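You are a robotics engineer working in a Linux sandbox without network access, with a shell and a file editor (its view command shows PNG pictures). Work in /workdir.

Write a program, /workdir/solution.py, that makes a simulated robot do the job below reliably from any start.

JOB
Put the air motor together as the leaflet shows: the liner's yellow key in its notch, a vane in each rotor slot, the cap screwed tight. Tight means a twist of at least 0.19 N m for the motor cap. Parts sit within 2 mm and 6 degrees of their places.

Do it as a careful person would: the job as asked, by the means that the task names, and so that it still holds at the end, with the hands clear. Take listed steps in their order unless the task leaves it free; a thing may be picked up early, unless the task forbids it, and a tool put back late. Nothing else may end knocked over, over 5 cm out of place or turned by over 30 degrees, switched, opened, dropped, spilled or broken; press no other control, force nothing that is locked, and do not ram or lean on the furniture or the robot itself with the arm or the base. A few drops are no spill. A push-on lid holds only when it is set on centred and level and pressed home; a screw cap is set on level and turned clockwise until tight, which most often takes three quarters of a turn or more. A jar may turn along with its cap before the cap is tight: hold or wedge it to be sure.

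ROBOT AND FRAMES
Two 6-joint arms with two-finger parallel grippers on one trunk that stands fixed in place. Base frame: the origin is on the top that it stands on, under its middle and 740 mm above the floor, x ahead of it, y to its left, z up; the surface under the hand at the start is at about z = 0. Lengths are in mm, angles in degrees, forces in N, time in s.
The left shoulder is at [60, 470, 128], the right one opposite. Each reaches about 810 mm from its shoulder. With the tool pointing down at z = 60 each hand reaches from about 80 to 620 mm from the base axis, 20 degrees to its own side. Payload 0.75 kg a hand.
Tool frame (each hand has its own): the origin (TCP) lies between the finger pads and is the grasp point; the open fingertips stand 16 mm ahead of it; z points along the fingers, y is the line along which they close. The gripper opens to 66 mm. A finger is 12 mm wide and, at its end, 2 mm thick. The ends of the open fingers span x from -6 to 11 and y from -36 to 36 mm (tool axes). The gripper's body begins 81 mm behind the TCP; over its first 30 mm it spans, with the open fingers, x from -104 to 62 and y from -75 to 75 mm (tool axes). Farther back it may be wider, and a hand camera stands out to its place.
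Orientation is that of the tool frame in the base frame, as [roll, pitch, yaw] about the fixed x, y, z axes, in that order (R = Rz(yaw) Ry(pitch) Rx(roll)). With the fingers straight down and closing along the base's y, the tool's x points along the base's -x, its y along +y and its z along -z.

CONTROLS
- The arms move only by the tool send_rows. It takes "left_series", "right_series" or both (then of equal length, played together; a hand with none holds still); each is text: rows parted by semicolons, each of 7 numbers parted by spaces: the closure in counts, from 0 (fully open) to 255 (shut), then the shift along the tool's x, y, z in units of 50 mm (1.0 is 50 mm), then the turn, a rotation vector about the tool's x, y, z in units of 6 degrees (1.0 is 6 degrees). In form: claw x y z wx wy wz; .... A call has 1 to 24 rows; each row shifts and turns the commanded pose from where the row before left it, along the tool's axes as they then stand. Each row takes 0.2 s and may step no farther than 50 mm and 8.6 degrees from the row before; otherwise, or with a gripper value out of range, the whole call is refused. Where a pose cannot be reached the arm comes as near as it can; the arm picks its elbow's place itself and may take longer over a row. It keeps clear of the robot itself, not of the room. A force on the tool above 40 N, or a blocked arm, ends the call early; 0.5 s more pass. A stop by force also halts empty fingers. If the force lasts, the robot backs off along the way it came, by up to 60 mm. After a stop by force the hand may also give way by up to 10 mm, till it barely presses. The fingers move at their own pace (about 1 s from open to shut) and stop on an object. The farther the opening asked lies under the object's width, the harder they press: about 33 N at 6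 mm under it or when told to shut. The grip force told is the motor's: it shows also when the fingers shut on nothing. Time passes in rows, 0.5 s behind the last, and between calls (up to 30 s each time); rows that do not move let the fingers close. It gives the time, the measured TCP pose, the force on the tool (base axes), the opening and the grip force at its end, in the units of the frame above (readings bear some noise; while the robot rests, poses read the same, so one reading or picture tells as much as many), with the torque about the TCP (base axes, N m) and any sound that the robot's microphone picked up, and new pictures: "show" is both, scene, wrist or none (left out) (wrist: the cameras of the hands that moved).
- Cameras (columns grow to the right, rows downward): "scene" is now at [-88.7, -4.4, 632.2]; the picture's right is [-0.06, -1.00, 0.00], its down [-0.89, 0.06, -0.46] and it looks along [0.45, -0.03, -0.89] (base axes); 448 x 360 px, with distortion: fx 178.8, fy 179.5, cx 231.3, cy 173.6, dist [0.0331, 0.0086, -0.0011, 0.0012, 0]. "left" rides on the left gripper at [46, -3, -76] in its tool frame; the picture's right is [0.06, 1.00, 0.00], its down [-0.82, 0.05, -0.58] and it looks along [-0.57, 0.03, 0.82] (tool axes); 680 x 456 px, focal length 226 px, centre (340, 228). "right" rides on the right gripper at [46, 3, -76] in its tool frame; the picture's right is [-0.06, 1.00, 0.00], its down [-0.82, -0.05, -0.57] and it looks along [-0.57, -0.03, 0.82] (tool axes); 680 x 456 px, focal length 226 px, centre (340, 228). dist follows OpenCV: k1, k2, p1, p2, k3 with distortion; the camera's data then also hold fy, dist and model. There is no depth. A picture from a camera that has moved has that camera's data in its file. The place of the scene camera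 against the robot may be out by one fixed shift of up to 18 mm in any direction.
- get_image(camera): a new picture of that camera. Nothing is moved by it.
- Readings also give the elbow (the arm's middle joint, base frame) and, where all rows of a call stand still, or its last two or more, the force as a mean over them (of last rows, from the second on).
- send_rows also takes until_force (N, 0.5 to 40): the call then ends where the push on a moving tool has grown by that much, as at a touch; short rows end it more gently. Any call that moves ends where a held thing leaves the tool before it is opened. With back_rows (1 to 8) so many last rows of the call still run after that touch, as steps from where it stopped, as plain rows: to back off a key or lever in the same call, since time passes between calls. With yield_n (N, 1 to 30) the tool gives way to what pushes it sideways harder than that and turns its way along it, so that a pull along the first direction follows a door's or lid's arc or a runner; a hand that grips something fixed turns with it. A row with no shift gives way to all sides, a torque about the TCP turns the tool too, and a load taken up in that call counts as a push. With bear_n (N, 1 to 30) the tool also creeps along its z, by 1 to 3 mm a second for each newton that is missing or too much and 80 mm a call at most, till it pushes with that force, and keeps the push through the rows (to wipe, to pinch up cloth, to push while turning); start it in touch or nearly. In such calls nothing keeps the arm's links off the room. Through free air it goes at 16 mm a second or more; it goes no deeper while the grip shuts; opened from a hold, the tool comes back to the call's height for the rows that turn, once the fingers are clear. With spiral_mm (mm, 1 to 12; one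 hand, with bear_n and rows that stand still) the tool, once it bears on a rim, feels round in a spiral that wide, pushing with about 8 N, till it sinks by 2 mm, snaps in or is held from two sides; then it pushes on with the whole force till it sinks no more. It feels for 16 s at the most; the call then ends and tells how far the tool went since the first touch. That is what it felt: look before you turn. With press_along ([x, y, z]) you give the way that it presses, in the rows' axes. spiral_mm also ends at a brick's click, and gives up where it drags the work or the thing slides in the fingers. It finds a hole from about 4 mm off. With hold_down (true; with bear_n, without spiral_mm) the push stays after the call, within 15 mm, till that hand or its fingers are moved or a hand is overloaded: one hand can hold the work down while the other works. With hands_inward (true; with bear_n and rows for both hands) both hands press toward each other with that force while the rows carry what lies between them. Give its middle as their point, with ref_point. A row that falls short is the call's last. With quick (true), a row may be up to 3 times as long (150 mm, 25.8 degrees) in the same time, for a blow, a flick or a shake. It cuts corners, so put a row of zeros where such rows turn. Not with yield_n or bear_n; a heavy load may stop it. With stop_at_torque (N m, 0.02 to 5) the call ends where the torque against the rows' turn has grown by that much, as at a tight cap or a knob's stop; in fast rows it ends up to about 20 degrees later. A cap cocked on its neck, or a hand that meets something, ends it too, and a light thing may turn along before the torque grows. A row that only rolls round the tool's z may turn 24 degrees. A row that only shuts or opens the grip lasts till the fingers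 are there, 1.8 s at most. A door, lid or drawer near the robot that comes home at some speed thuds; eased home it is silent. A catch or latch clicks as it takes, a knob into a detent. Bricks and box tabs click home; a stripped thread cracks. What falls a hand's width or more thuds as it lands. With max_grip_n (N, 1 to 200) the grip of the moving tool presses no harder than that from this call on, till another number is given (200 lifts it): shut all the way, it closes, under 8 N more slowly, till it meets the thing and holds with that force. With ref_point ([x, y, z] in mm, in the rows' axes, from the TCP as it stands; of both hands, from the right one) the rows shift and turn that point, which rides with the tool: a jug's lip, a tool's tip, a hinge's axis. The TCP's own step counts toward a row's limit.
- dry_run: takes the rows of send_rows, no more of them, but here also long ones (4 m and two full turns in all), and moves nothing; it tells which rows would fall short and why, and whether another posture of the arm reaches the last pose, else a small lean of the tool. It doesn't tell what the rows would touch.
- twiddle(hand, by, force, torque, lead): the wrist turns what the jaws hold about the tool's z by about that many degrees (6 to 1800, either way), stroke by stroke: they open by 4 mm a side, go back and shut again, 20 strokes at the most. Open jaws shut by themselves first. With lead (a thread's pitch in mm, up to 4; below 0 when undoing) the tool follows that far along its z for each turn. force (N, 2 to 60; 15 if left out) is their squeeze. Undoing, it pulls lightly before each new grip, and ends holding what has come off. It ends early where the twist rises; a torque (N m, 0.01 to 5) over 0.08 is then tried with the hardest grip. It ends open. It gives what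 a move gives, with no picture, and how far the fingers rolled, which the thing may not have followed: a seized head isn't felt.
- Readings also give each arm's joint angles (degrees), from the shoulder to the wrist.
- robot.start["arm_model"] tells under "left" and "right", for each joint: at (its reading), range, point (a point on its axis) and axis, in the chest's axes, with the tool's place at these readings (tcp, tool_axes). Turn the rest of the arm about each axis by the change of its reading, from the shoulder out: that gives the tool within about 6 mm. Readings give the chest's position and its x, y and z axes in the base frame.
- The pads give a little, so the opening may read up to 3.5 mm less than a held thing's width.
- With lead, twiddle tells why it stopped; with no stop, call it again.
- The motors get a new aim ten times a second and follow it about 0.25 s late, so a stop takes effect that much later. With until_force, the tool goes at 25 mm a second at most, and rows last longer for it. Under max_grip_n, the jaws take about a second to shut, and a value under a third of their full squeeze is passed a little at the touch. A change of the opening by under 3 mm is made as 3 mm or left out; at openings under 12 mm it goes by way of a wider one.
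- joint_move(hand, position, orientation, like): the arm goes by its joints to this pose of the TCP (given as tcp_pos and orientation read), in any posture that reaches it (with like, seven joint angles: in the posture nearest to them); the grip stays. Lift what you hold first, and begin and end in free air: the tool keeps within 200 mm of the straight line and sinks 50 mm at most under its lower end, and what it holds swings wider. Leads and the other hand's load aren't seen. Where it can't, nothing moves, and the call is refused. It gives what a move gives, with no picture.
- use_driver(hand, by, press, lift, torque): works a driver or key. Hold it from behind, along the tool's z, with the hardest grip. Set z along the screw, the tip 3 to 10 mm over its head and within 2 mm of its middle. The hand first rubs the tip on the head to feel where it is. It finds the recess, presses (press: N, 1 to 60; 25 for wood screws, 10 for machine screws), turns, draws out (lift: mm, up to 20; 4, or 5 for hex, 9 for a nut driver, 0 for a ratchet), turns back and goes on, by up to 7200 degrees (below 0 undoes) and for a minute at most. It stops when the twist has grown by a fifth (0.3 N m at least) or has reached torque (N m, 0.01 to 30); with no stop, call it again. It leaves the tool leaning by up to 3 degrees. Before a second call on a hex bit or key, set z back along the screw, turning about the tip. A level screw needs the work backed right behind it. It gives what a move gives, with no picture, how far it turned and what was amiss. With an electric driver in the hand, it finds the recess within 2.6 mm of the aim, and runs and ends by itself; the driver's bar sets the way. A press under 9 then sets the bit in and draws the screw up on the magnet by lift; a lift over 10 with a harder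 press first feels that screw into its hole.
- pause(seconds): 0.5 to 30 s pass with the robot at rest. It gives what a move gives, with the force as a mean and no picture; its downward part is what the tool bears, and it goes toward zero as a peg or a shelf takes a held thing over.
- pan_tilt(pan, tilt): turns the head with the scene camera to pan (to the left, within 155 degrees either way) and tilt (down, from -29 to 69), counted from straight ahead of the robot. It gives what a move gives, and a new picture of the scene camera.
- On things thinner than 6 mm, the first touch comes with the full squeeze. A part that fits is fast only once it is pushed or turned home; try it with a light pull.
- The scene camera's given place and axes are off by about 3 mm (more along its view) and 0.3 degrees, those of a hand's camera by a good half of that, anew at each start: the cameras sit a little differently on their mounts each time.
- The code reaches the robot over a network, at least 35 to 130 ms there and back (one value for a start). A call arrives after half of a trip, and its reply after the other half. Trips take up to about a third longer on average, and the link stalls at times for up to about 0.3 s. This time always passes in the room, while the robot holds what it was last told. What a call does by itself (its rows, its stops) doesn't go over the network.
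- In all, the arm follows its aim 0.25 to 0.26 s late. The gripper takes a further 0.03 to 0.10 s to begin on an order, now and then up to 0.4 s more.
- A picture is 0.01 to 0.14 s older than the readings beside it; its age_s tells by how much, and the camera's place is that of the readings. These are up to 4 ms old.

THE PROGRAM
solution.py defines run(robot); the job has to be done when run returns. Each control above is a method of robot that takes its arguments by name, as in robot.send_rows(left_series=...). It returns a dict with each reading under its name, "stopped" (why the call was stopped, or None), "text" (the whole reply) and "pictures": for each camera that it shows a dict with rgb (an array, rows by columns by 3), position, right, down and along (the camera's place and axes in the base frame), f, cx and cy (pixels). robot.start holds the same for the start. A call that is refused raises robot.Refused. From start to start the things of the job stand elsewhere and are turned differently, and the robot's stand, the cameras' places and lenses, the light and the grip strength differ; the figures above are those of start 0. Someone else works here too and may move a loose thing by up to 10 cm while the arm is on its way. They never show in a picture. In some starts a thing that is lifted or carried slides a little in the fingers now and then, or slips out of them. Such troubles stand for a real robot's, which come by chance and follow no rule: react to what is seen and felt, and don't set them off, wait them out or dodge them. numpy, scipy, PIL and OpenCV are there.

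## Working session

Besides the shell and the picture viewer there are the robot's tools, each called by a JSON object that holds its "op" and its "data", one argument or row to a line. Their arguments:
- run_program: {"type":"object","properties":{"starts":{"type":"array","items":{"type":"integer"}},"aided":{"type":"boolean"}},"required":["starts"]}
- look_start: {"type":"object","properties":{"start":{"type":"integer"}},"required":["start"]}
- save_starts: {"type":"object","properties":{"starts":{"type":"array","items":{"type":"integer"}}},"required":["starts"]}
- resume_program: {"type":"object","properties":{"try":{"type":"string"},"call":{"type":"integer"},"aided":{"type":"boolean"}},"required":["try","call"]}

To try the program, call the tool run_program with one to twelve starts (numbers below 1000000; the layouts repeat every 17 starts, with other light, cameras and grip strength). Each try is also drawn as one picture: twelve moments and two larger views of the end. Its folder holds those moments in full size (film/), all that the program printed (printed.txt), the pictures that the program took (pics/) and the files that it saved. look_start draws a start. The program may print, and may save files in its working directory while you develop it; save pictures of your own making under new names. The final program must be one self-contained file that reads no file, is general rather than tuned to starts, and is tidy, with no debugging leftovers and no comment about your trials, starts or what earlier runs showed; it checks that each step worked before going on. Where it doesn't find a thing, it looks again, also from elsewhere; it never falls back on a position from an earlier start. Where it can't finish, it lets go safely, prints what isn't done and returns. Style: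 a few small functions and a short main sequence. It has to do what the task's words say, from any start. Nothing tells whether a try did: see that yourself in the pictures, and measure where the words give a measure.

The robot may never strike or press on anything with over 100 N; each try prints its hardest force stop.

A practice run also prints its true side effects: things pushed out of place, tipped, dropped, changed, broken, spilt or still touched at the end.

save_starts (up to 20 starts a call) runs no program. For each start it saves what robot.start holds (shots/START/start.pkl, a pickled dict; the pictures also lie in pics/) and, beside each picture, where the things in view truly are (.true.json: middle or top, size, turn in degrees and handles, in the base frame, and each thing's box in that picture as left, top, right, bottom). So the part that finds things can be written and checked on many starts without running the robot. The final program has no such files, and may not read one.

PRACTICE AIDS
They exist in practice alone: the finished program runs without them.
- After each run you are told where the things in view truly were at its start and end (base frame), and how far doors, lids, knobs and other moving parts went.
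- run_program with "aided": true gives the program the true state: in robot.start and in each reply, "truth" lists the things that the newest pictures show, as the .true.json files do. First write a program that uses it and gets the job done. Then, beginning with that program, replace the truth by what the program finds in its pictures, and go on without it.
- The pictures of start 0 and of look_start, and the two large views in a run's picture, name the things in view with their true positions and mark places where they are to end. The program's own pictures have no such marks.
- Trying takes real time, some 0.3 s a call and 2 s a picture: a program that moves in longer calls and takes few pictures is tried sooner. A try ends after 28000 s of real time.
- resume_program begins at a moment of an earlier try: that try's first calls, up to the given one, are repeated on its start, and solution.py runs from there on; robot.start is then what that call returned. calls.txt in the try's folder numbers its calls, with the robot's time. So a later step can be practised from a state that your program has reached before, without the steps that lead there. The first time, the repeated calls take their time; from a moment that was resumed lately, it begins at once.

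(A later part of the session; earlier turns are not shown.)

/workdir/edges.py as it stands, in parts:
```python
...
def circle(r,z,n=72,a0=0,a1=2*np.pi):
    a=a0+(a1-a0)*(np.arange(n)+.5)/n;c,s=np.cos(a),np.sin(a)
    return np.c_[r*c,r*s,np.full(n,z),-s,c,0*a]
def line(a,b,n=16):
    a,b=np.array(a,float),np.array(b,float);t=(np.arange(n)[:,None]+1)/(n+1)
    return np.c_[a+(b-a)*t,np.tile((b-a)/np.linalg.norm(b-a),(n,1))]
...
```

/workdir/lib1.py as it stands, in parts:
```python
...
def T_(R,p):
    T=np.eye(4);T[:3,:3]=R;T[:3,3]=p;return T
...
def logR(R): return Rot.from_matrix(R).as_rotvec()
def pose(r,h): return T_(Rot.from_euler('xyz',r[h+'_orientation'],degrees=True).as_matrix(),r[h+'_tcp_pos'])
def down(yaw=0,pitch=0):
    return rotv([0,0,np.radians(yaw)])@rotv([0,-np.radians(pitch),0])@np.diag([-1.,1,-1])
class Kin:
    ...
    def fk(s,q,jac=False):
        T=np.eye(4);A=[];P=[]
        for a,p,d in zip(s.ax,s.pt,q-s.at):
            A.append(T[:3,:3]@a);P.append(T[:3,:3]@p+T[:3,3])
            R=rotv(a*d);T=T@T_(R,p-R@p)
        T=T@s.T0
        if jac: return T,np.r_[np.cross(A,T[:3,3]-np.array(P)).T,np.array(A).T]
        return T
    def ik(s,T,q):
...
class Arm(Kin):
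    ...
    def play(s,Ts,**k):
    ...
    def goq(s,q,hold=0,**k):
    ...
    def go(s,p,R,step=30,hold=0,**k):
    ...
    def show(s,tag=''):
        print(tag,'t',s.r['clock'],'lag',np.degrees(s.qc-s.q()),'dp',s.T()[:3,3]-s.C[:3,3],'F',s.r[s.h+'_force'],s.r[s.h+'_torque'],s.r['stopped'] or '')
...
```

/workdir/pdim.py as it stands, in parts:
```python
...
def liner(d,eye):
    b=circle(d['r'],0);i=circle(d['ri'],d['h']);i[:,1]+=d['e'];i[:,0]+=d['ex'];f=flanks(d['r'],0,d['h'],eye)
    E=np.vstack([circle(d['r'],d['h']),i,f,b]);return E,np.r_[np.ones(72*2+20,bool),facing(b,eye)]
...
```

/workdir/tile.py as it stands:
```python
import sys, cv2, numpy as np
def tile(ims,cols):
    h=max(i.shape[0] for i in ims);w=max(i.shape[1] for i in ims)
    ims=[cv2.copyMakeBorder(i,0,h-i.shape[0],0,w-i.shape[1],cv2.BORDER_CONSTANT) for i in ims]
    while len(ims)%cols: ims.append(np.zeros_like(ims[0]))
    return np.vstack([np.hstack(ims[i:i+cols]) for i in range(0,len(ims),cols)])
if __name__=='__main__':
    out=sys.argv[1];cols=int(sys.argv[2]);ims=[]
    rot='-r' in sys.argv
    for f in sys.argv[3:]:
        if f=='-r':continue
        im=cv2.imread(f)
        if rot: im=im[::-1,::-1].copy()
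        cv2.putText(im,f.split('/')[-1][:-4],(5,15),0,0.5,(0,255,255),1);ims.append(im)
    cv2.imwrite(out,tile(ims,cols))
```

View /workdir/view/a.png

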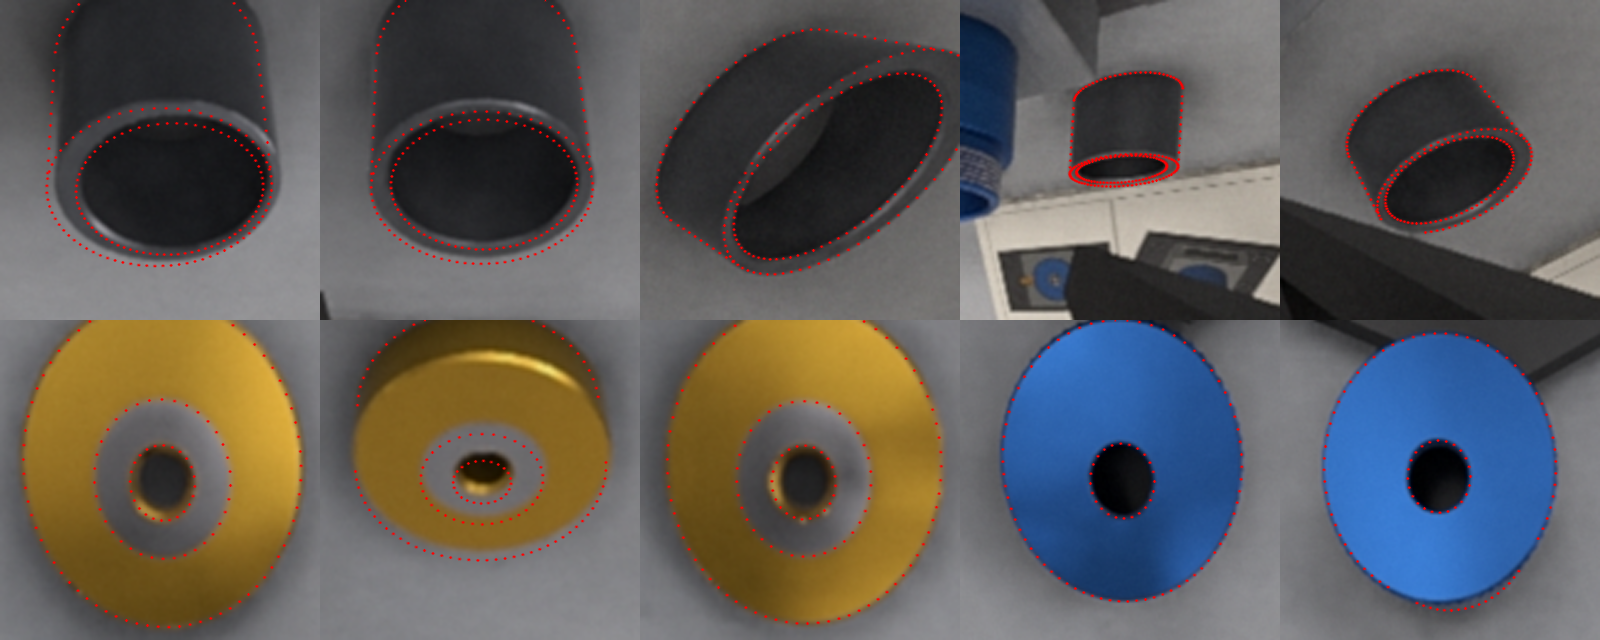

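View /workdir/view/b.png

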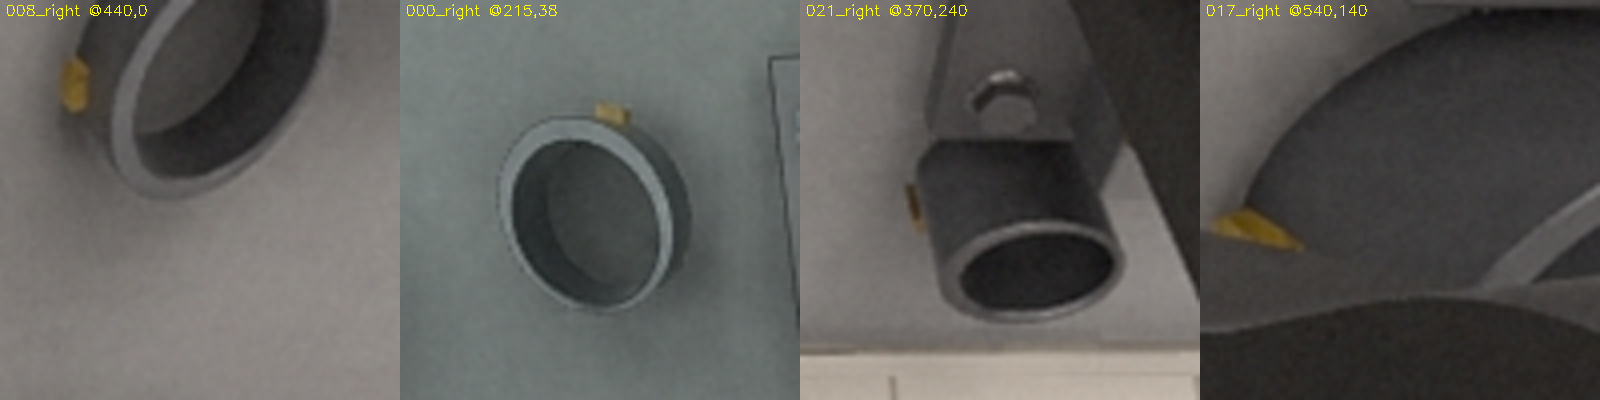

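```bash
cd /workdir
cat lib1.py > solution.py; cat >> solution.py <<'E'
def settle(s,T,n=10,verbose=True):
    qd=s.ik(T,s.qc)
    if not hasattr(s,'band'): s.band=np.radians([[-.15,-2.,-.6,-.1,-.3,-.2],[.15,0,.3,.3,.1,.2]])
    out=[]
    for i in range(n):
        q=s.q();e=qd-q;lag=s.qc-q
        dp=s.T()[:3,3]-T[:3,3];da=np.degrees(logR(s.T()[:3,:3]@T[:3,:3].T))
        out.append('%.1f/%.1f/%.1f'%(np.hypot(*dp[:2]),dp[2],np.linalg.norm(da)))
        if verbose: print('   e',np.degrees(e),'lag',np.degrees(lag),'dp',dp)
        if np.hypot(*dp[:2])<.3 and abs(dp[2])<1 and np.linalg.norm(da)<.6: break
        tol=np.radians([.02,.06,.05,.1,.1,.3])
        new=np.where(e>tol,np.maximum(s.band[1],lag)+.8*e,np.where(e<-tol,np.minimum(s.band[0],lag)+.8*e,lag))
        s.goq(q+new)
        q2=s.q();m=q2-q;lag=s.qc-q2
        s.band[1]=np.where(m>np.radians(.15),lag,s.band[1]);s.band[0]=np.where(m<-np.radians(.15),lag,s.band[0])
    print(' '.join(out))
def run(robot):
    L=Arm(robot,'left')
    for p,R,vb in (([295,0,150],down(-60,20),1),([250,250,100],down(0,0),0),([330,-30,150],down(-30,30),0),([250,60,150],down(0,0),0)):
        L.go(np.add(p,[0,0,40]),R);L.go(p,R)
        T=T_(R,p);settle(L,T,verbose=vb)
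        for d in ([1,0,0],[0,1,0],[-2,-1,0]):
            T[:3,3]+=d;settle(L,T,verbose=False)
        p0=L.T()[:3,3];o=[]
        for i in range(6):
            L.go(L.C[:3,3]-[0,0,3],L.C[:3,:3]);o.append(L.T()[:3,3]-p0)
        print('descent',*o)
    p0=L.T()[:3,3];L.show()
    r=L.play([L.C]*4,bear_n=5);print(L.T()[:3,3]-p0,r['stopped'],r['text'][:200]);L.show()
    L.play([L.C]*2);L.show()
E
```

```text
(no output)
```

{"op": "run_program", "data": {
  "starts": [3]
}}

```text
start 3: the program ran to its end; ended at 146 s after 164 calls; force stops 0; side effects: none; picture: runs/007_start3/film.png
truly, at the start (base frame, mm): slotted rotor middle [165.0, 287.0, 27.0], turned -98.0 degrees; rotor vane middle [274.0, 266.0, 21.0], turned -4.0 degrees; rotor vane middle [271.0, 230.0, 21.0], turned -4.0 degrees; rotor vane middle [268.0, 194.0, 21.0], turned -4.0 degrees; cylinder liner middle [423.0, 28.0, 17.0], turned 101.0 degrees; brass end plate middle [424.0, -190.0, 5.0], turned 179.0 degrees; motor cap middle [132.0, -346.0, 22.0], turned 150.0 degrees; vane block middle [272.0, 246.0, 8.0], turned -94.0 degrees; torch middle [665.0, -470.0, 22.0], turned -105.0 degrees; leaflet middle [635.0, 95.0, 133.0], turned -86.0 degrees; notebook middle [625.0, 480.0, 7.0], turned -84.0 degrees
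truly, at the end (base frame, mm): slotted rotor middle [165.0, 287.0, 27.0], turned -98.0 degrees; rotor vane middle [274.0, 266.0, 21.0], turned -4.0 degrees; rotor vane middle [271.0, 230.0, 21.0], turned -4.0 degrees; rotor vane middle [268.0, 194.0, 21.0], turned -4.0 degrees; cylinder liner middle [423.0, 28.0, 17.0], turned 101.0 degrees; brass end plate middle [424.0, -190.0, 5.0], turned 179.0 degrees; motor cap middle [132.0, -346.0, 22.0], turned 150.0 degrees; vane block middle [272.0, 246.0, 8.0], turned -94.0 degrees; torch middle [665.0, -470.0, 22.0], turned -105.0 degrees; leaflet middle [635.0, 95.0, 133.0], turned -86.0 degrees
0.4/-0.8/0.2 0.2/0.5/0.2
1.2/0.5/0.2 1.6/0.9/0.2 0.1/-1.1/0.4 0.6/-0.7/0.2 0.5/2.5/0.3 0.4/-1.2/0.3 1.5/-0.5/0.3 0.9/0.7/0.3 1.0/0.2/0.2 0.3/-0.3/0.2
2.2/-0.4/0.2 0.1/0.0/0.3
descent [-0.1 -0.1  0.2] [ 0.2 -0.4 -0.9] [-0.1 -0.4 -2.9] [ 0.2 -0.5 -4.7] [-0.3 -0.3 -6.6] [-0.3 -0.4 -8.5]
3.5/5.3/0.8 0.8/1.0/0.2 1.0/-0.3/0.1 0.6/-0.4/0.4 1.0/3.3/0.9 1.1/1.9/0.5 1.0/-0.6/0.3 1.5/0.1/0.2 0.8/-0.4/0.4 0.8/-0.8/0.5
2.6/-0.4/0.5 1.5/0.6/0.3 1.3/0.0/0.4 0.5/-1.0/0.2 0.6/-1.1/0.2 0.8/-0.9/0.1 0.9/-0.8/0.4 0.6/-1.1/0.5 0.9/-1.4/0.5 1.1/-1.4/0.4
0.3/-1.2/0.4 0.7/-1.8/0.4 0.4/-2.3/0.2 0.7/-0.9/0.1 0.7/-0.6/0.1 0.4/-0.4/0.1 0.3/-0.1/0.1 0.3/0.1/0.1 0.4/0.3/0.1 0.4/0.3/0.1
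2.7/0.4/0.1 2.7/0.0/0.2 1.0/-0.2/0.2 0.8/0.1/0.1 0.9/0.0/0.1 0.6/-0.1/0.1 0.9/-1.0/0.4 0.8/-0.8/0.4 0.7/0.4/0.4 0.9/0.5/0.2
descent [ 0.6 -1.4 -0.8] [ 1.7 -2.6 -2.3] [ 2.1 -3.4 -4.7] [ 2.  -3.3 -8. ] [  2.1  -3.4 -10.4] [  2.3  -3.5 -13.6]
1.2/4.5/0.4 1.3/-2.3/0.5 0.4/-3.3/0.4 0.8/-3.9/0.4 0.7/-3.8/0.5 0.9/-3.1/0.7 0.5/-2.6/0.5 1.3/-1.0/0.2 1.2/1.1/0.4 0.6/1.1/0.2
0.9/1.0/0.3 0.8/0.6/0.1 0.2/0.2/0.2
1.2/0.2/0.2 0.4/-0.2/0.3 0.7/0.3/0.3 0.5/0.3/0.4 0.3/0.5/0.1 1.5/-1.9/0.4 0.8/-2.8/0.3 1.6/-2.9/0.4 1.1/-1.3/0.3 0.4/1.1/0.2
2.4/-1.4/0.2 2.6/1.0/0.4 1.1/2.9/0.3 1.8/2.6/0.4 1.3/0.1/0.4 1.0/0.3/0.5 0.8/0.8/0.3 1.0/0.3/0.5 0.6/-0.5/0.3 0.5/-0.5/0.3
descent [ 0.1  0.8 -1.1] [-0.2  1.1 -3.4] [ 0.1  1.  -4.6] [-0.5  2.  -8.4] [ -0.1   2.  -10.1] [ -0.3   1.7 -11.1]
1.6/-6.0/1.1 0.5/-0.6/0.1 0.2/0.3/0.1
1.2/0.3/0.1 0.4/-0.7/0.4 0.4/-0.6/0.4 0.7/1.5/0.2 0.4/1.5/0.3 0.9/1.6/0.4 1.7/1.3/0.5 0.6/-0.6/0.2 0.3/-0.6/0.1 0.1/-0.5/0.1
0.9/-0.5/0.1 1.0/2.0/0.4 0.9/2.2/0.4 0.8/-0.1/0.2 0.8/-0.4/0.1 0.6/-0.6/0.1 0.6/-0.5/0.1 0.1/-0.4/0.1
2.3/-0.4/0.1 1.5/0.4/0.2 0.4/1.1/0.1 1.2/1.4/0.3 1.4/1.2/0.3 0.8/0.7/0.3 0.9/0.1/0.2 0.5/-0.1/0.1 0.4/-0.3/0.1 0.6/-0.5/0.2
descent [ 0.5 -1.2  0. ] [ 1.1 -2.4 -0.3] [ 1.1 -2.6 -2.9] [ 1.1 -2.5 -6.3] [ 0.6 -2.7 -8.8] [  0.8  -2.6 -11.6]
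 t 143.4 lag [-0.05  0.24  0.55  0.66 -0.38 -0.29] dp [ 2.16 -0.21  4.74] F [1.6, -1.8, 4.3] [0.23, 0.1, -0.03] 
[  0.2  -0.6 -12. ] None clock: 144.9
left_tcp_pos: [249.8, 56.9, 125.9]
left_orientation: [-179.4, 0.4, 179.9]
left_force: [1.8, -1.8, 4.1]
left_mean force: [1.52, -1.7, 4.21]
left_torque: [0.18, 0.07, -0.01]
left_gripper_wi
 t 144.9 lag [-0.06 -0.35 -0.88  0.66  1.64 -0.31] dp [ 2.36 -0.81 -7.26] F [1.8, -1.8, 4.1] [0.18, 0.07, -0.01] 
 t 145.9 lag [-0.07 -0.31 -1.01  0.66  1.74 -0.32] dp [ 2.16 -0.61 -7.66] F [1.6, -1.6, 3.4] [0.18, 0.1, -0.02]
```

```bash
cd /workdir; head -14 runs/007_start3/printed.txt | cut -c1-200
```

```text
   e [-0.   -0.31  1.38  0.61 -0.81 -0.08] lag [-0.   -0.31  1.38  0.61 -0.81 -0.08] dp [ 3.1 -2.   5. ]
   e [-0.05 -0.37  0.01  0.35  0.13 -0.23] lag [-0.05 -2.3   1.12  0.84 -0.52 -0.23] dp [ 0.8 -0.3 -3.1]
   e [-0.01 -0.28 -0.3  -0.24 -0.11  0.  ] lag [-0.15 -2.51  0.8   0.53 -0.03  0.  ] dp [-1.4  1.  -4.6]
   e [ 0.01  0.29  0.04  0.42  0.15 -0.01] lag [-0.13 -2.17 -0.5   0.36 -0.35 -0.01] dp [1.4 0.1 3.1]
   e [ 0.04  0.13  0.24  0.44 -0.01 -0.36] lag [-0.1   0.08 -0.3   0.89 -0.07 -0.36] dp [ 1.9 -0.1  2.8]
   e [-0.04 -0.09  0.13 -0.1  -0.04  0.01] lag [ 0.1  -0.04  0.89  0.7  -0.1  -0.28] dp [-0.4 -0.7  0. ]
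   e [-0.03 -0.05 -0.15 -0.27 -0.38  0.09] lag [-0.17 -2.2   0.71  0.53 -0.44 -0.19] dp [-1.8  1.2 -1.9]
   e [-0.07  0.    0.14  0.31  0.03 -0.02] lag [-0.23 -2.15 -0.13  0.72 -0.33 -0.31] dp [ 0.6 -0.5  1. ]
   e [-0.03  0.04  0.14  0.18  0.11  0.08] lag [-0.25 -2.11  0.82  0.85 -0.26 -0.21] dp [ 0.7 -0.7  1.4]
   e [-0.01  0.02  0.18 -0.26 -0.08  0.21] lag [-0.25 -2.13  0.97  0.55 -0.36 -0.08] dp [-0.6 -0.8  1.2]
3.7/5.0/0.6 0.9/-3.1/0.4 1.7/-4.6/0.7 1.4/3.1/0.6 1.9/2.8/0.6 0.8/0.0/0.1 2.2/-1.9/0.6 0.8/1.0/0.4 1.0/1.4/0.4 1.0/1.2/0.3
1.8/-1.2/0.3 1.9/0.5/0.4 0.8/1.2/0.2 0.7/0.2/0.2 1.0/0.4/0.2 0.9/0.3/0.2 0.9/0.1/0.2 0.8/-1.5/0.2 0.4/-0.8/0.2 0.2/0.5/0.2
1.2/0.5/0.2 1.6/0.9/0.2 0.1/-1.1/0.4 0.6/-0.7/0.2 0.5/2.5/0.3 0.4/-1.2/0.3 1.5/-0.5/0.3 0.9/0.7/0.3 1.0/0.2/0.2 0.3/-0.3/0.2
2.2/-0.4/0.2 0.1/0.0/0.3
```

```bash
cd /workdir; cat > sysid.py <<'E'
import pickle
from lib1 import *
import matplotlib; matplotlib.use('Agg'); import matplotlib.pyplot as plt
start=pickle.load(open('shots/3/start.pkl','rb'));k=Kin(start,'left')
log=pickle.load(open('runs/005_start3/log.pkl','rb'))
Q=[];Qr=[];QC=[];TAU=[]
for e in log:
    r=e['r'];qr=np.radians(r['left_joint angles'])[J];q=k.ik(pose(r,'left'),qr);Jm=k.fk(q,True)[1]
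    Q.append(q);Qr.append(qr);QC.append(e['qc']);TAU.append(Jm[:3].T@r['left_force']/1000+Jm[3:].T@r['left_torque'])
Q,Qr,QC=map(np.degrees,(Q,Qr,QC));TAU=np.array(TAU)
print((Q-Qr).mean(0),(Q-Qr).std(0))
f,a=plt.subplots(2,6,figsize=(18,6))
for j in range(6):
    a[0,j].plot((QC-Qr)[:,j],TAU[:,j],'.');a[1,j].plot((QC-Qr)[:,j]);a[1,j].plot(TAU[:,j]*(1 if j<3 else 3))
plt.tight_layout();plt.savefig('view/a.png',dpi=85)
E
python3 sysid.py
```

```text
Traceback (most recent call last):
  File "/workdir/sysid.py", line 3, in <module>
    import matplotlib; matplotlib.use('Agg'); import matplotlib.pyplot as plt
    ^^^^^^^^^^^^^^^^^
ModuleNotFoundError: No module named 'matplotlib'
```

```bash
cd /workdir; cat > plot.py <<'E'
import numpy as np,cv2
from tile import tile
COL=[(200,0,0),(0,0,220),(0,150,0),(0,150,200),(150,0,150),(100,100,100)]
def plot(series,w=270,h=240,title='',lines=False):
    im=np.full((h,w,3),255,np.uint8);xs=np.concatenate([s[0] for s in series]);ys=np.concatenate([s[1] for s in series])
    x0,x1,y0,y1=xs.min(),xs.max()+1e-9,ys.min(),ys.max()+1e-9
    f=lambda x,y:(int(5+(x-x0)/(x1-x0)*(w-10)),int(h-15-(y-y0)/(y1-y0)*(h-35)))
    cv2.line(im,f(x0,0),f(x1,0),(200,200,200));cv2.line(im,f(0,y0),f(0,y1),(200,200,200))
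    for (x,y),c in zip(series,COL):
        P=[f(a,b) for a,b in zip(x,y)]
        for p in P: cv2.circle(im,p,1,c,-1)
        if lines: cv2.polylines(im,[np.int32(P)],False,c)
    cv2.putText(im,'%s x[%.2f %.2f] y[%.2f %.2f]'%(title,x0,x1,y0,y1),(3,12),0,.36,(0,0,0));return im
E
sed -i 's/^import matplotlib.*/from plot import */; /^f,a=/,$d' sysid.py; cat >> sysid.py <<'E'
n=np.arange(len(Q))
cv2.imwrite('view/a.png',tile([plot([((QC-Qr)[:,j],TAU[:,j])],title=str(j)) for j in range(6)]+[plot([(n,(QC-Qr)[:,j]),(n,TAU[:,j]*(1 if j<3 else 3))],lines=True) for j in range(6)],6))
E
python3 sysid.py
```

```text
[ 0.   -0.01 -0.    0.01  0.02  0.  ] [0.03 0.04 0.05 0.05 0.06 0.06]
```

View /workdir/view/a.png

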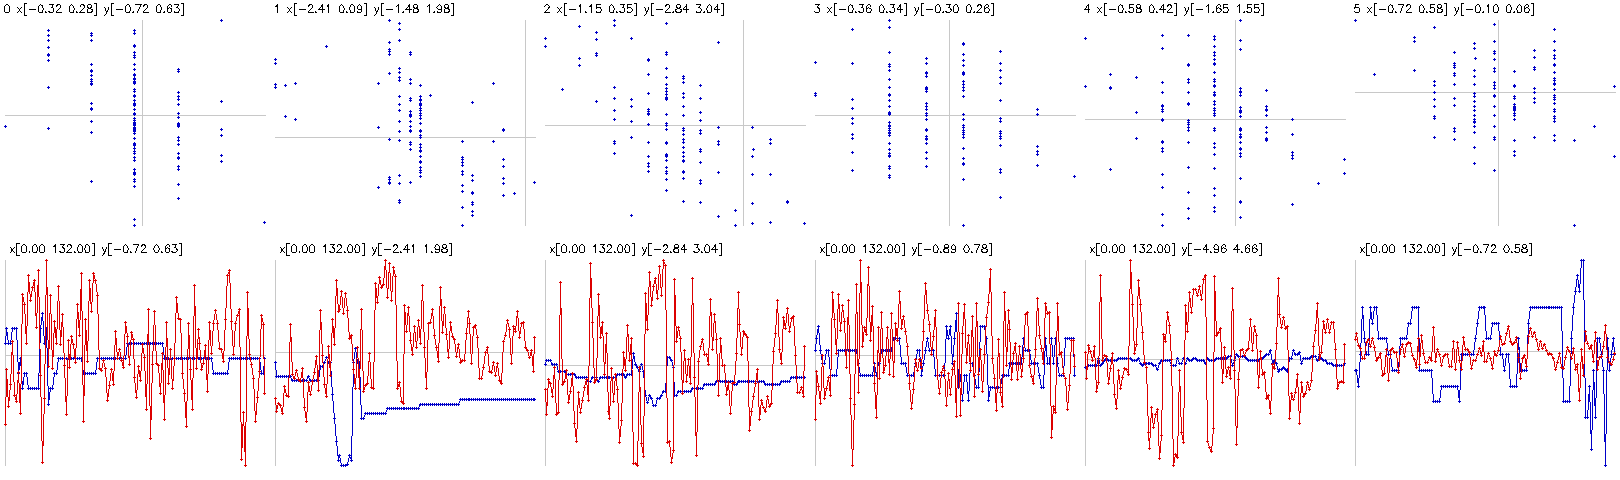

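```bash
cd /workdir; cat lib1.py > solution.py; cat >> solution.py <<'E'
def run(robot):
    L=Arm(robot,'left')
    p,R=np.array([295.,0,190]),down(-60,20)
    L.go(p+[0,0,40],R);L.go(p,R)
    for step,n,hold in ((0.01,1,0),(0.1,1,0),(.3,1,0),(1,1,0),(1,4,0),(1,1,3),(3,1,0),(3,6,0)):
        D=[];Q=[]
        for i in range(8):
            a=L.T()[:3,3];q=L.q();qc=L.qc
            L.go(L.C[:3,3]-[0,0,step],R,step=step/n*1.0001,hold=hold)
            D.append(L.T()[:3,3]-a+[0,0,step]);Q.append(np.degrees(L.qc-L.q()))
        print(step,n,hold,'dp sd',np.std(D,0),'mean',np.mean(D,0),'lag',np.mean(Q,0),'sd',np.std(Q,0))
        if step in (.3,1) and n==1: print(np.array(Q).T)
    L.go(p,R);L.go(p-[0,0,20],R)
    for k in (dict(bear_n=2),dict(until_force=5)):
        D=[]
        for i in range(8):
            a=L.T()[:3,3]
            if 'bear_n' in k: L.play([L.C],press_along=[float(x) for x in L.C[:3,:3].T@[0,0,-1]],**k)
            else: L.go(L.C[:3,3]-[0,0,2],R,**k)
            D.append(L.T()[:3,3]-a)
        print(k,L.r['stopped'],np.array(D).T)
E
```

```text
(no output)
```

{"op": "run_program", "data": {
  "starts": [3]
}}

```text
start 3: the program ran to its end; ended at 91 s after 84 calls; force stops 0; side effects: none; picture: runs/008_start3/film.png
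truly, at the start (base frame, mm): slotted rotor middle [165.0, 287.0, 27.0], turned -98.0 degrees; rotor vane middle [274.0, 266.0, 21.0], turned -4.0 degrees; rotor vane middle [271.0, 230.0, 21.0], turned -4.0 degrees; rotor vane middle [268.0, 194.0, 21.0], turned -4.0 degrees; cylinder liner middle [423.0, 28.0, 17.0], turned 101.0 degrees; brass end plate middle [424.0, -190.0, 5.0], turned 179.0 degrees; motor cap middle [132.0, -346.0, 22.0], turned 150.0 degrees; vane block middle [272.0, 246.0, 8.0], turned -94.0 degrees; torch middle [665.0, -470.0, 22.0], turned -105.0 degrees; leaflet middle [635.0, 95.0, 133.0], turned -86.0 degrees; notebook middle [625.0, 480.0, 7.0], turned -84.0 degrees
truly, at the end (base frame, mm): slotted rotor middle [165.0, 287.0, 27.0], turned -98.0 degrees; rotor vane middle [274.0, 266.0, 21.0], turned -4.0 degrees; rotor vane middle [271.0, 230.0, 21.0], turned -4.0 degrees; rotor vane middle [268.0, 194.0, 21.0], turned -4.0 degrees; cylinder liner middle [423.0, 28.0, 17.0], turned 101.0 degrees; brass end plate middle [424.0, -190.0, 5.0], turned 179.0 degrees; motor cap middle [132.0, -346.0, 22.0], turned 150.0 degrees; vane block middle [272.0, 246.0, 8.0], turned -94.0 degrees; torch middle [665.0, -470.0, 22.0], turned -105.0 degrees; leaflet middle [635.0, 95.0, 133.0], turned -86.0 degrees
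0.01 1 0 dp sd [0.05 0.08 0.38] mean [-0.06  0.09 -0.39] lag [-0.08 -0.71  1.15  0.47 -0.65 -0.05] sd [0.   0.03 0.13 0.   0.07 0.01]
0.1 1 0 dp sd [0.19 0.26 0.68] mean [-0.07  0.19 -0.48] lag [-0.06 -0.76  0.82  0.44 -0.61 -0.01] sd [0.02 0.01 0.23 0.03 0.05 0.06]
0.3 1 0 dp sd [0.12 0.21 0.07] mean [ 0.   -0.06  0.18] lag [-0.06 -0.73  0.58  0.4  -0.59  0.07] sd [0.01 0.02 0.08 0.01 0.08 0.01]
[[-0.03 -0.04 -0.06 -0.06 -0.07 -0.06 -0.07 -0.07]
 [-0.73 -0.72 -0.73 -0.73 -0.73 -0.71 -0.7  -0.77]
 [ 0.49  0.5   0.55  0.58  0.6   0.59  0.59  0.76]
 [ 0.38  0.39  0.39  0.39  0.41  0.41  0.41  0.4 ]
 [-0.59 -0.6  -0.65 -0.68 -0.5  -0.51 -0.52 -0.72]
 [ 0.1   0.09  0.07  0.08  0.06  0.07  0.06  0.07]]
1 1 0 dp sd [0.12 0.19 0.68] mean [-0.01  0.    0.25] lag [-0.11 -0.67  0.78  0.44 -0.7   0.01] sd [0.02 0.04 0.1  0.04 0.11 0.03]
[[-0.09 -0.1  -0.1  -0.11 -0.13 -0.1  -0.13 -0.08]
 [-0.71 -0.67 -0.66 -0.69 -0.71 -0.57 -0.68 -0.66]
 [ 0.7   0.75  0.89  0.68  0.78  0.64  0.83  0.95]
 [ 0.42  0.43  0.43  0.43  0.43  0.43  0.54  0.41]
 [-0.62 -0.61 -0.76 -0.63 -0.7  -0.6  -0.79 -0.92]
 [ 0.04  0.02  0.03  0.01 -0.01  0.02 -0.05  0.05]]
1 4 0 dp sd [0.12 0.21 0.25] mean [-0.04  0.04  0.05] lag [-0.13 -0.53  0.74  0.47 -0.7   0.01] sd [0.02 0.06 0.05 0.05 0.06 0.04]
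1 1 3 dp sd [0.18 0.22 0.82] mean [-0.04  0.04  0.04] lag [-0.14 -0.39  0.73  0.53 -0.82  0.02] sd [0.01 0.03 0.1  0.01 0.12 0.01]
[[-0.13 -0.12 -0.14 -0.15 -0.15 -0.15 -0.14 -0.15]
 [-0.42 -0.42 -0.39 -0.41 -0.35 -0.41 -0.37 -0.34]
 [ 0.71  0.82  0.63  0.82  0.86  0.7   0.76  0.55]
 [ 0.53  0.52  0.52  0.51  0.53  0.53  0.53  0.54]
 [-0.73 -0.84 -0.78 -1.04 -0.94 -0.72 -0.82 -0.65]
 [ 0.03  0.05  0.02  0.03  0.01  0.01  0.02 -0.  ]]
3 1 0 dp sd [0.27 0.24 0.75] mean [ 0.04 -0.03  0.9 ] lag [-0.13  0.05  0.71  0.5  -0.82 -0.05] sd [0.02 0.2  0.11 0.03 0.08 0.03]
3 6 0 dp sd [0.28 0.63 0.95] mean [-0.02  0.04 -0.31] lag [-0.11  0.28  0.55  0.49 -0.69  0.  ] sd [0.01 0.04 0.23 0.02 0.2  0.04]
{'bear_n': 2} None [[ 0.   0.   0.1  0.   0.1 -0.2  0.3 -0.1]
 [-0.1 -0.1  0.  -0.1 -0.2  0.6  0.1  0. ]
 [-0.6 -0.5 -0.2 -0.4 -0.7 -1.3 -0.9 -0.5]]
{'until_force': 5} None [[-0.3 -0.2 -0.1  0.2 -0.2 -0.3  0.   0.5]
 [ 0.2  0.3  0.  -0.3  0.3  0.7 -0.2 -0.7]
 [-1.1 -2.1 -1.7 -1.4 -1.7 -2.1 -0.6 -0.2]]
```

```bash
cd /workdir; ls; cat lib1.py
```

```text
ba.py
ba2.py
ba_in.pkl
ba_out.pkl
crop.py
edges.py
em.py
hdim.pkl
hdim.py
he.py
hs.py
lib0.py
lib1.py
mont.py
pd2.py
pdim.py
pics
plot.py
runs
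shots
solution.py
start0
sysid.py
tile.py
tri.py
view
import numpy as np, cv2, pickle
from scipy.spatial.transform import Rotation as Rot
np.set_printoptions(precision=2, suppress=True, linewidth=200)
J=[0,1,3,4,5,6]
def T_(R,p):
    T=np.eye(4);T[:3,:3]=R;T[:3,3]=p;return T
def rotv(v): return cv2.Rodrigues(np.asarray(v,float))[0]
def logR(R): return Rot.from_matrix(R).as_rotvec()
def pose(r,h): return T_(Rot.from_euler('xyz',r[h+'_orientation'],degrees=True).as_matrix(),r[h+'_tcp_pos'])
def down(yaw=0,pitch=0):
    return rotv([0,0,np.radians(yaw)])@rotv([0,-np.radians(pitch),0])@np.diag([-1.,1,-1])
class Kin:
    def __init__(s,start,h):
        m=start['arm_model'][h]
        s.at=np.radians(m['at'])[J];s.lim=np.radians(m['range'])[J]
        s.pt=np.array(m['point'])[J]+[0,0,128];s.ax=np.array(m['axis'])[J];s.ax/=np.linalg.norm(s.ax,axis=1)[:,None]
        s.T0=T_(Rot.from_matrix(np.array(m['tool_axes']).T).as_matrix(),np.array(m['tcp'])+[0,0,128])
    def fk(s,q,jac=False):
        T=np.eye(4);A=[];P=[]
        for a,p,d in zip(s.ax,s.pt,q-s.at):
            A.append(T[:3,:3]@a);P.append(T[:3,:3]@p+T[:3,3])
            R=rotv(a*d);T=T@T_(R,p-R@p)
        T=T@s.T0
        if jac: return T,np.r_[np.cross(A,T[:3,3]-np.array(P)).T,np.array(A).T]
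        return T
    def ik(s,T,q):
        q=np.array(q,float);W=np.array([1,1,1,200,200,200.])
        for _ in range(40):
            C,Jm=s.fk(q,True)
            e=np.r_[T[:3,3]-C[:3,3],logR(T[:3,:3]@C[:3,:3].T)]*W
            if np.abs(e).max()<1e-3: return q if np.all((q>s.lim[:,0]+.03)&(q<s.lim[:,1]-.03)) else None
            Jm=Jm*W[:,None]
            d=np.linalg.solve(Jm.T@Jm+np.eye(6),Jm.T@e);q+=d*min(1,0.4/np.abs(d).max())
        return None
class Arm(Kin):
    def __init__(s,robot,h):
        Kin.__init__(s,robot.start,h)
        s.robot=robot;s.h=h;s.r=robot.start;s.claw=0;s.C=pose(s.r,h);s.qc=s.q();s.log=[]
    def T(s): return pose(s.r,s.h)
    def q(s):
        q0=np.radians(s.r[s.h+'_joint angles'])[J];q=s.ik(s.T(),q0)
        return q0 if q is None else q
    def play(s,Ts,**k):
        rw=[]
        for T in Ts:
            D=np.linalg.inv(s.C)@T;s.C=T
            rw.append('%d %.5f %.5f %.5f %.5f %.5f %.5f'%(s.claw,*D[:3,3]/50,*np.degrees(logR(D[:3,:3]))/6))
        for i in range(0,len(rw),24):
            s.r=s.robot.send_rows(**{s.h+'_series':';'.join(rw[i:i+24])},**k)
        s.log.append(dict(C=s.C,qc=s.qc,r={a:b for a,b in s.r.items() if a!='text'}))
        return s.r
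    def goq(s,q,hold=0,**k):
        n=1
        while True:
            Ts=[s.fk(s.qc+(q-s.qc)*(i+1)/n) for i in range(n)]
            Ds=[np.linalg.inv(a)@b for a,b in zip([s.C]+Ts,Ts)]
            if all(np.linalg.norm(D[:3,3])<35 and np.linalg.norm(logR(D[:3,:3]))<0.14 for D in Ds): break
            n+=1
        s.qc=q
        return s.play(Ts+Ts[-1:]*hold,**k)
    def go(s,p,R,step=30,hold=0,**k):
        p0,R0=s.C[:3,3],s.C[:3,:3];rv=logR(R0.T@R);p=np.array(p,float)
        n=max(1,int(np.ceil(max(np.linalg.norm(p-p0)/step,np.linalg.norm(rv)/0.14))))
        Ts=[T_(R0@rotv(rv*(i+1)/n),p0+(p-p0)*(i+1)/n) for i in range(n)]
        q=s.qc
        for T in Ts:
            q=s.ik(T,q)
            if q is None or q[2]<0.25: print('unreachable',p);return None
        s.qc=q
        return s.play(Ts+Ts[-1:]*hold,**k)
    def anchor(s,p,R):
        q=s.ik(T_(R,p),s.qc);like=np.zeros(7);like[J]=np.degrees(q)
        s.r=s.robot.joint_move(hand=s.h,position=[float(x) for x in p],orientation=[float(x) for x in Rot.from_matrix(R).as_euler('xyz',degrees=True)],like=[float(x) for x in like])
        s.C=T_(R,p);s.qc=q
        return s.r
    def show(s,tag=''):
        print(tag,'t',s.r['clock'],'lag',np.degrees(s.qc-s.q()),'dp',s.T()[:3,3]-s.C[:3,3],'F',s.r[s.h+'_force'],s.r[s.h+'_torque'],s.r['stopped'] or '')
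def campose(target,yaw,pitch,dist,row=90,col=340):
    R=down(yaw,pitch)
    ray=np.array([-0.57,0,0.82])+np.array([-0.82,0,-0.57])*(row-228)/226+np.array([0,1,0])*(col-340)/226; ray/=np.linalg.norm(ray)
    return np.array(target)-R@(np.array([46,0,-76])+ray*dist),R
```

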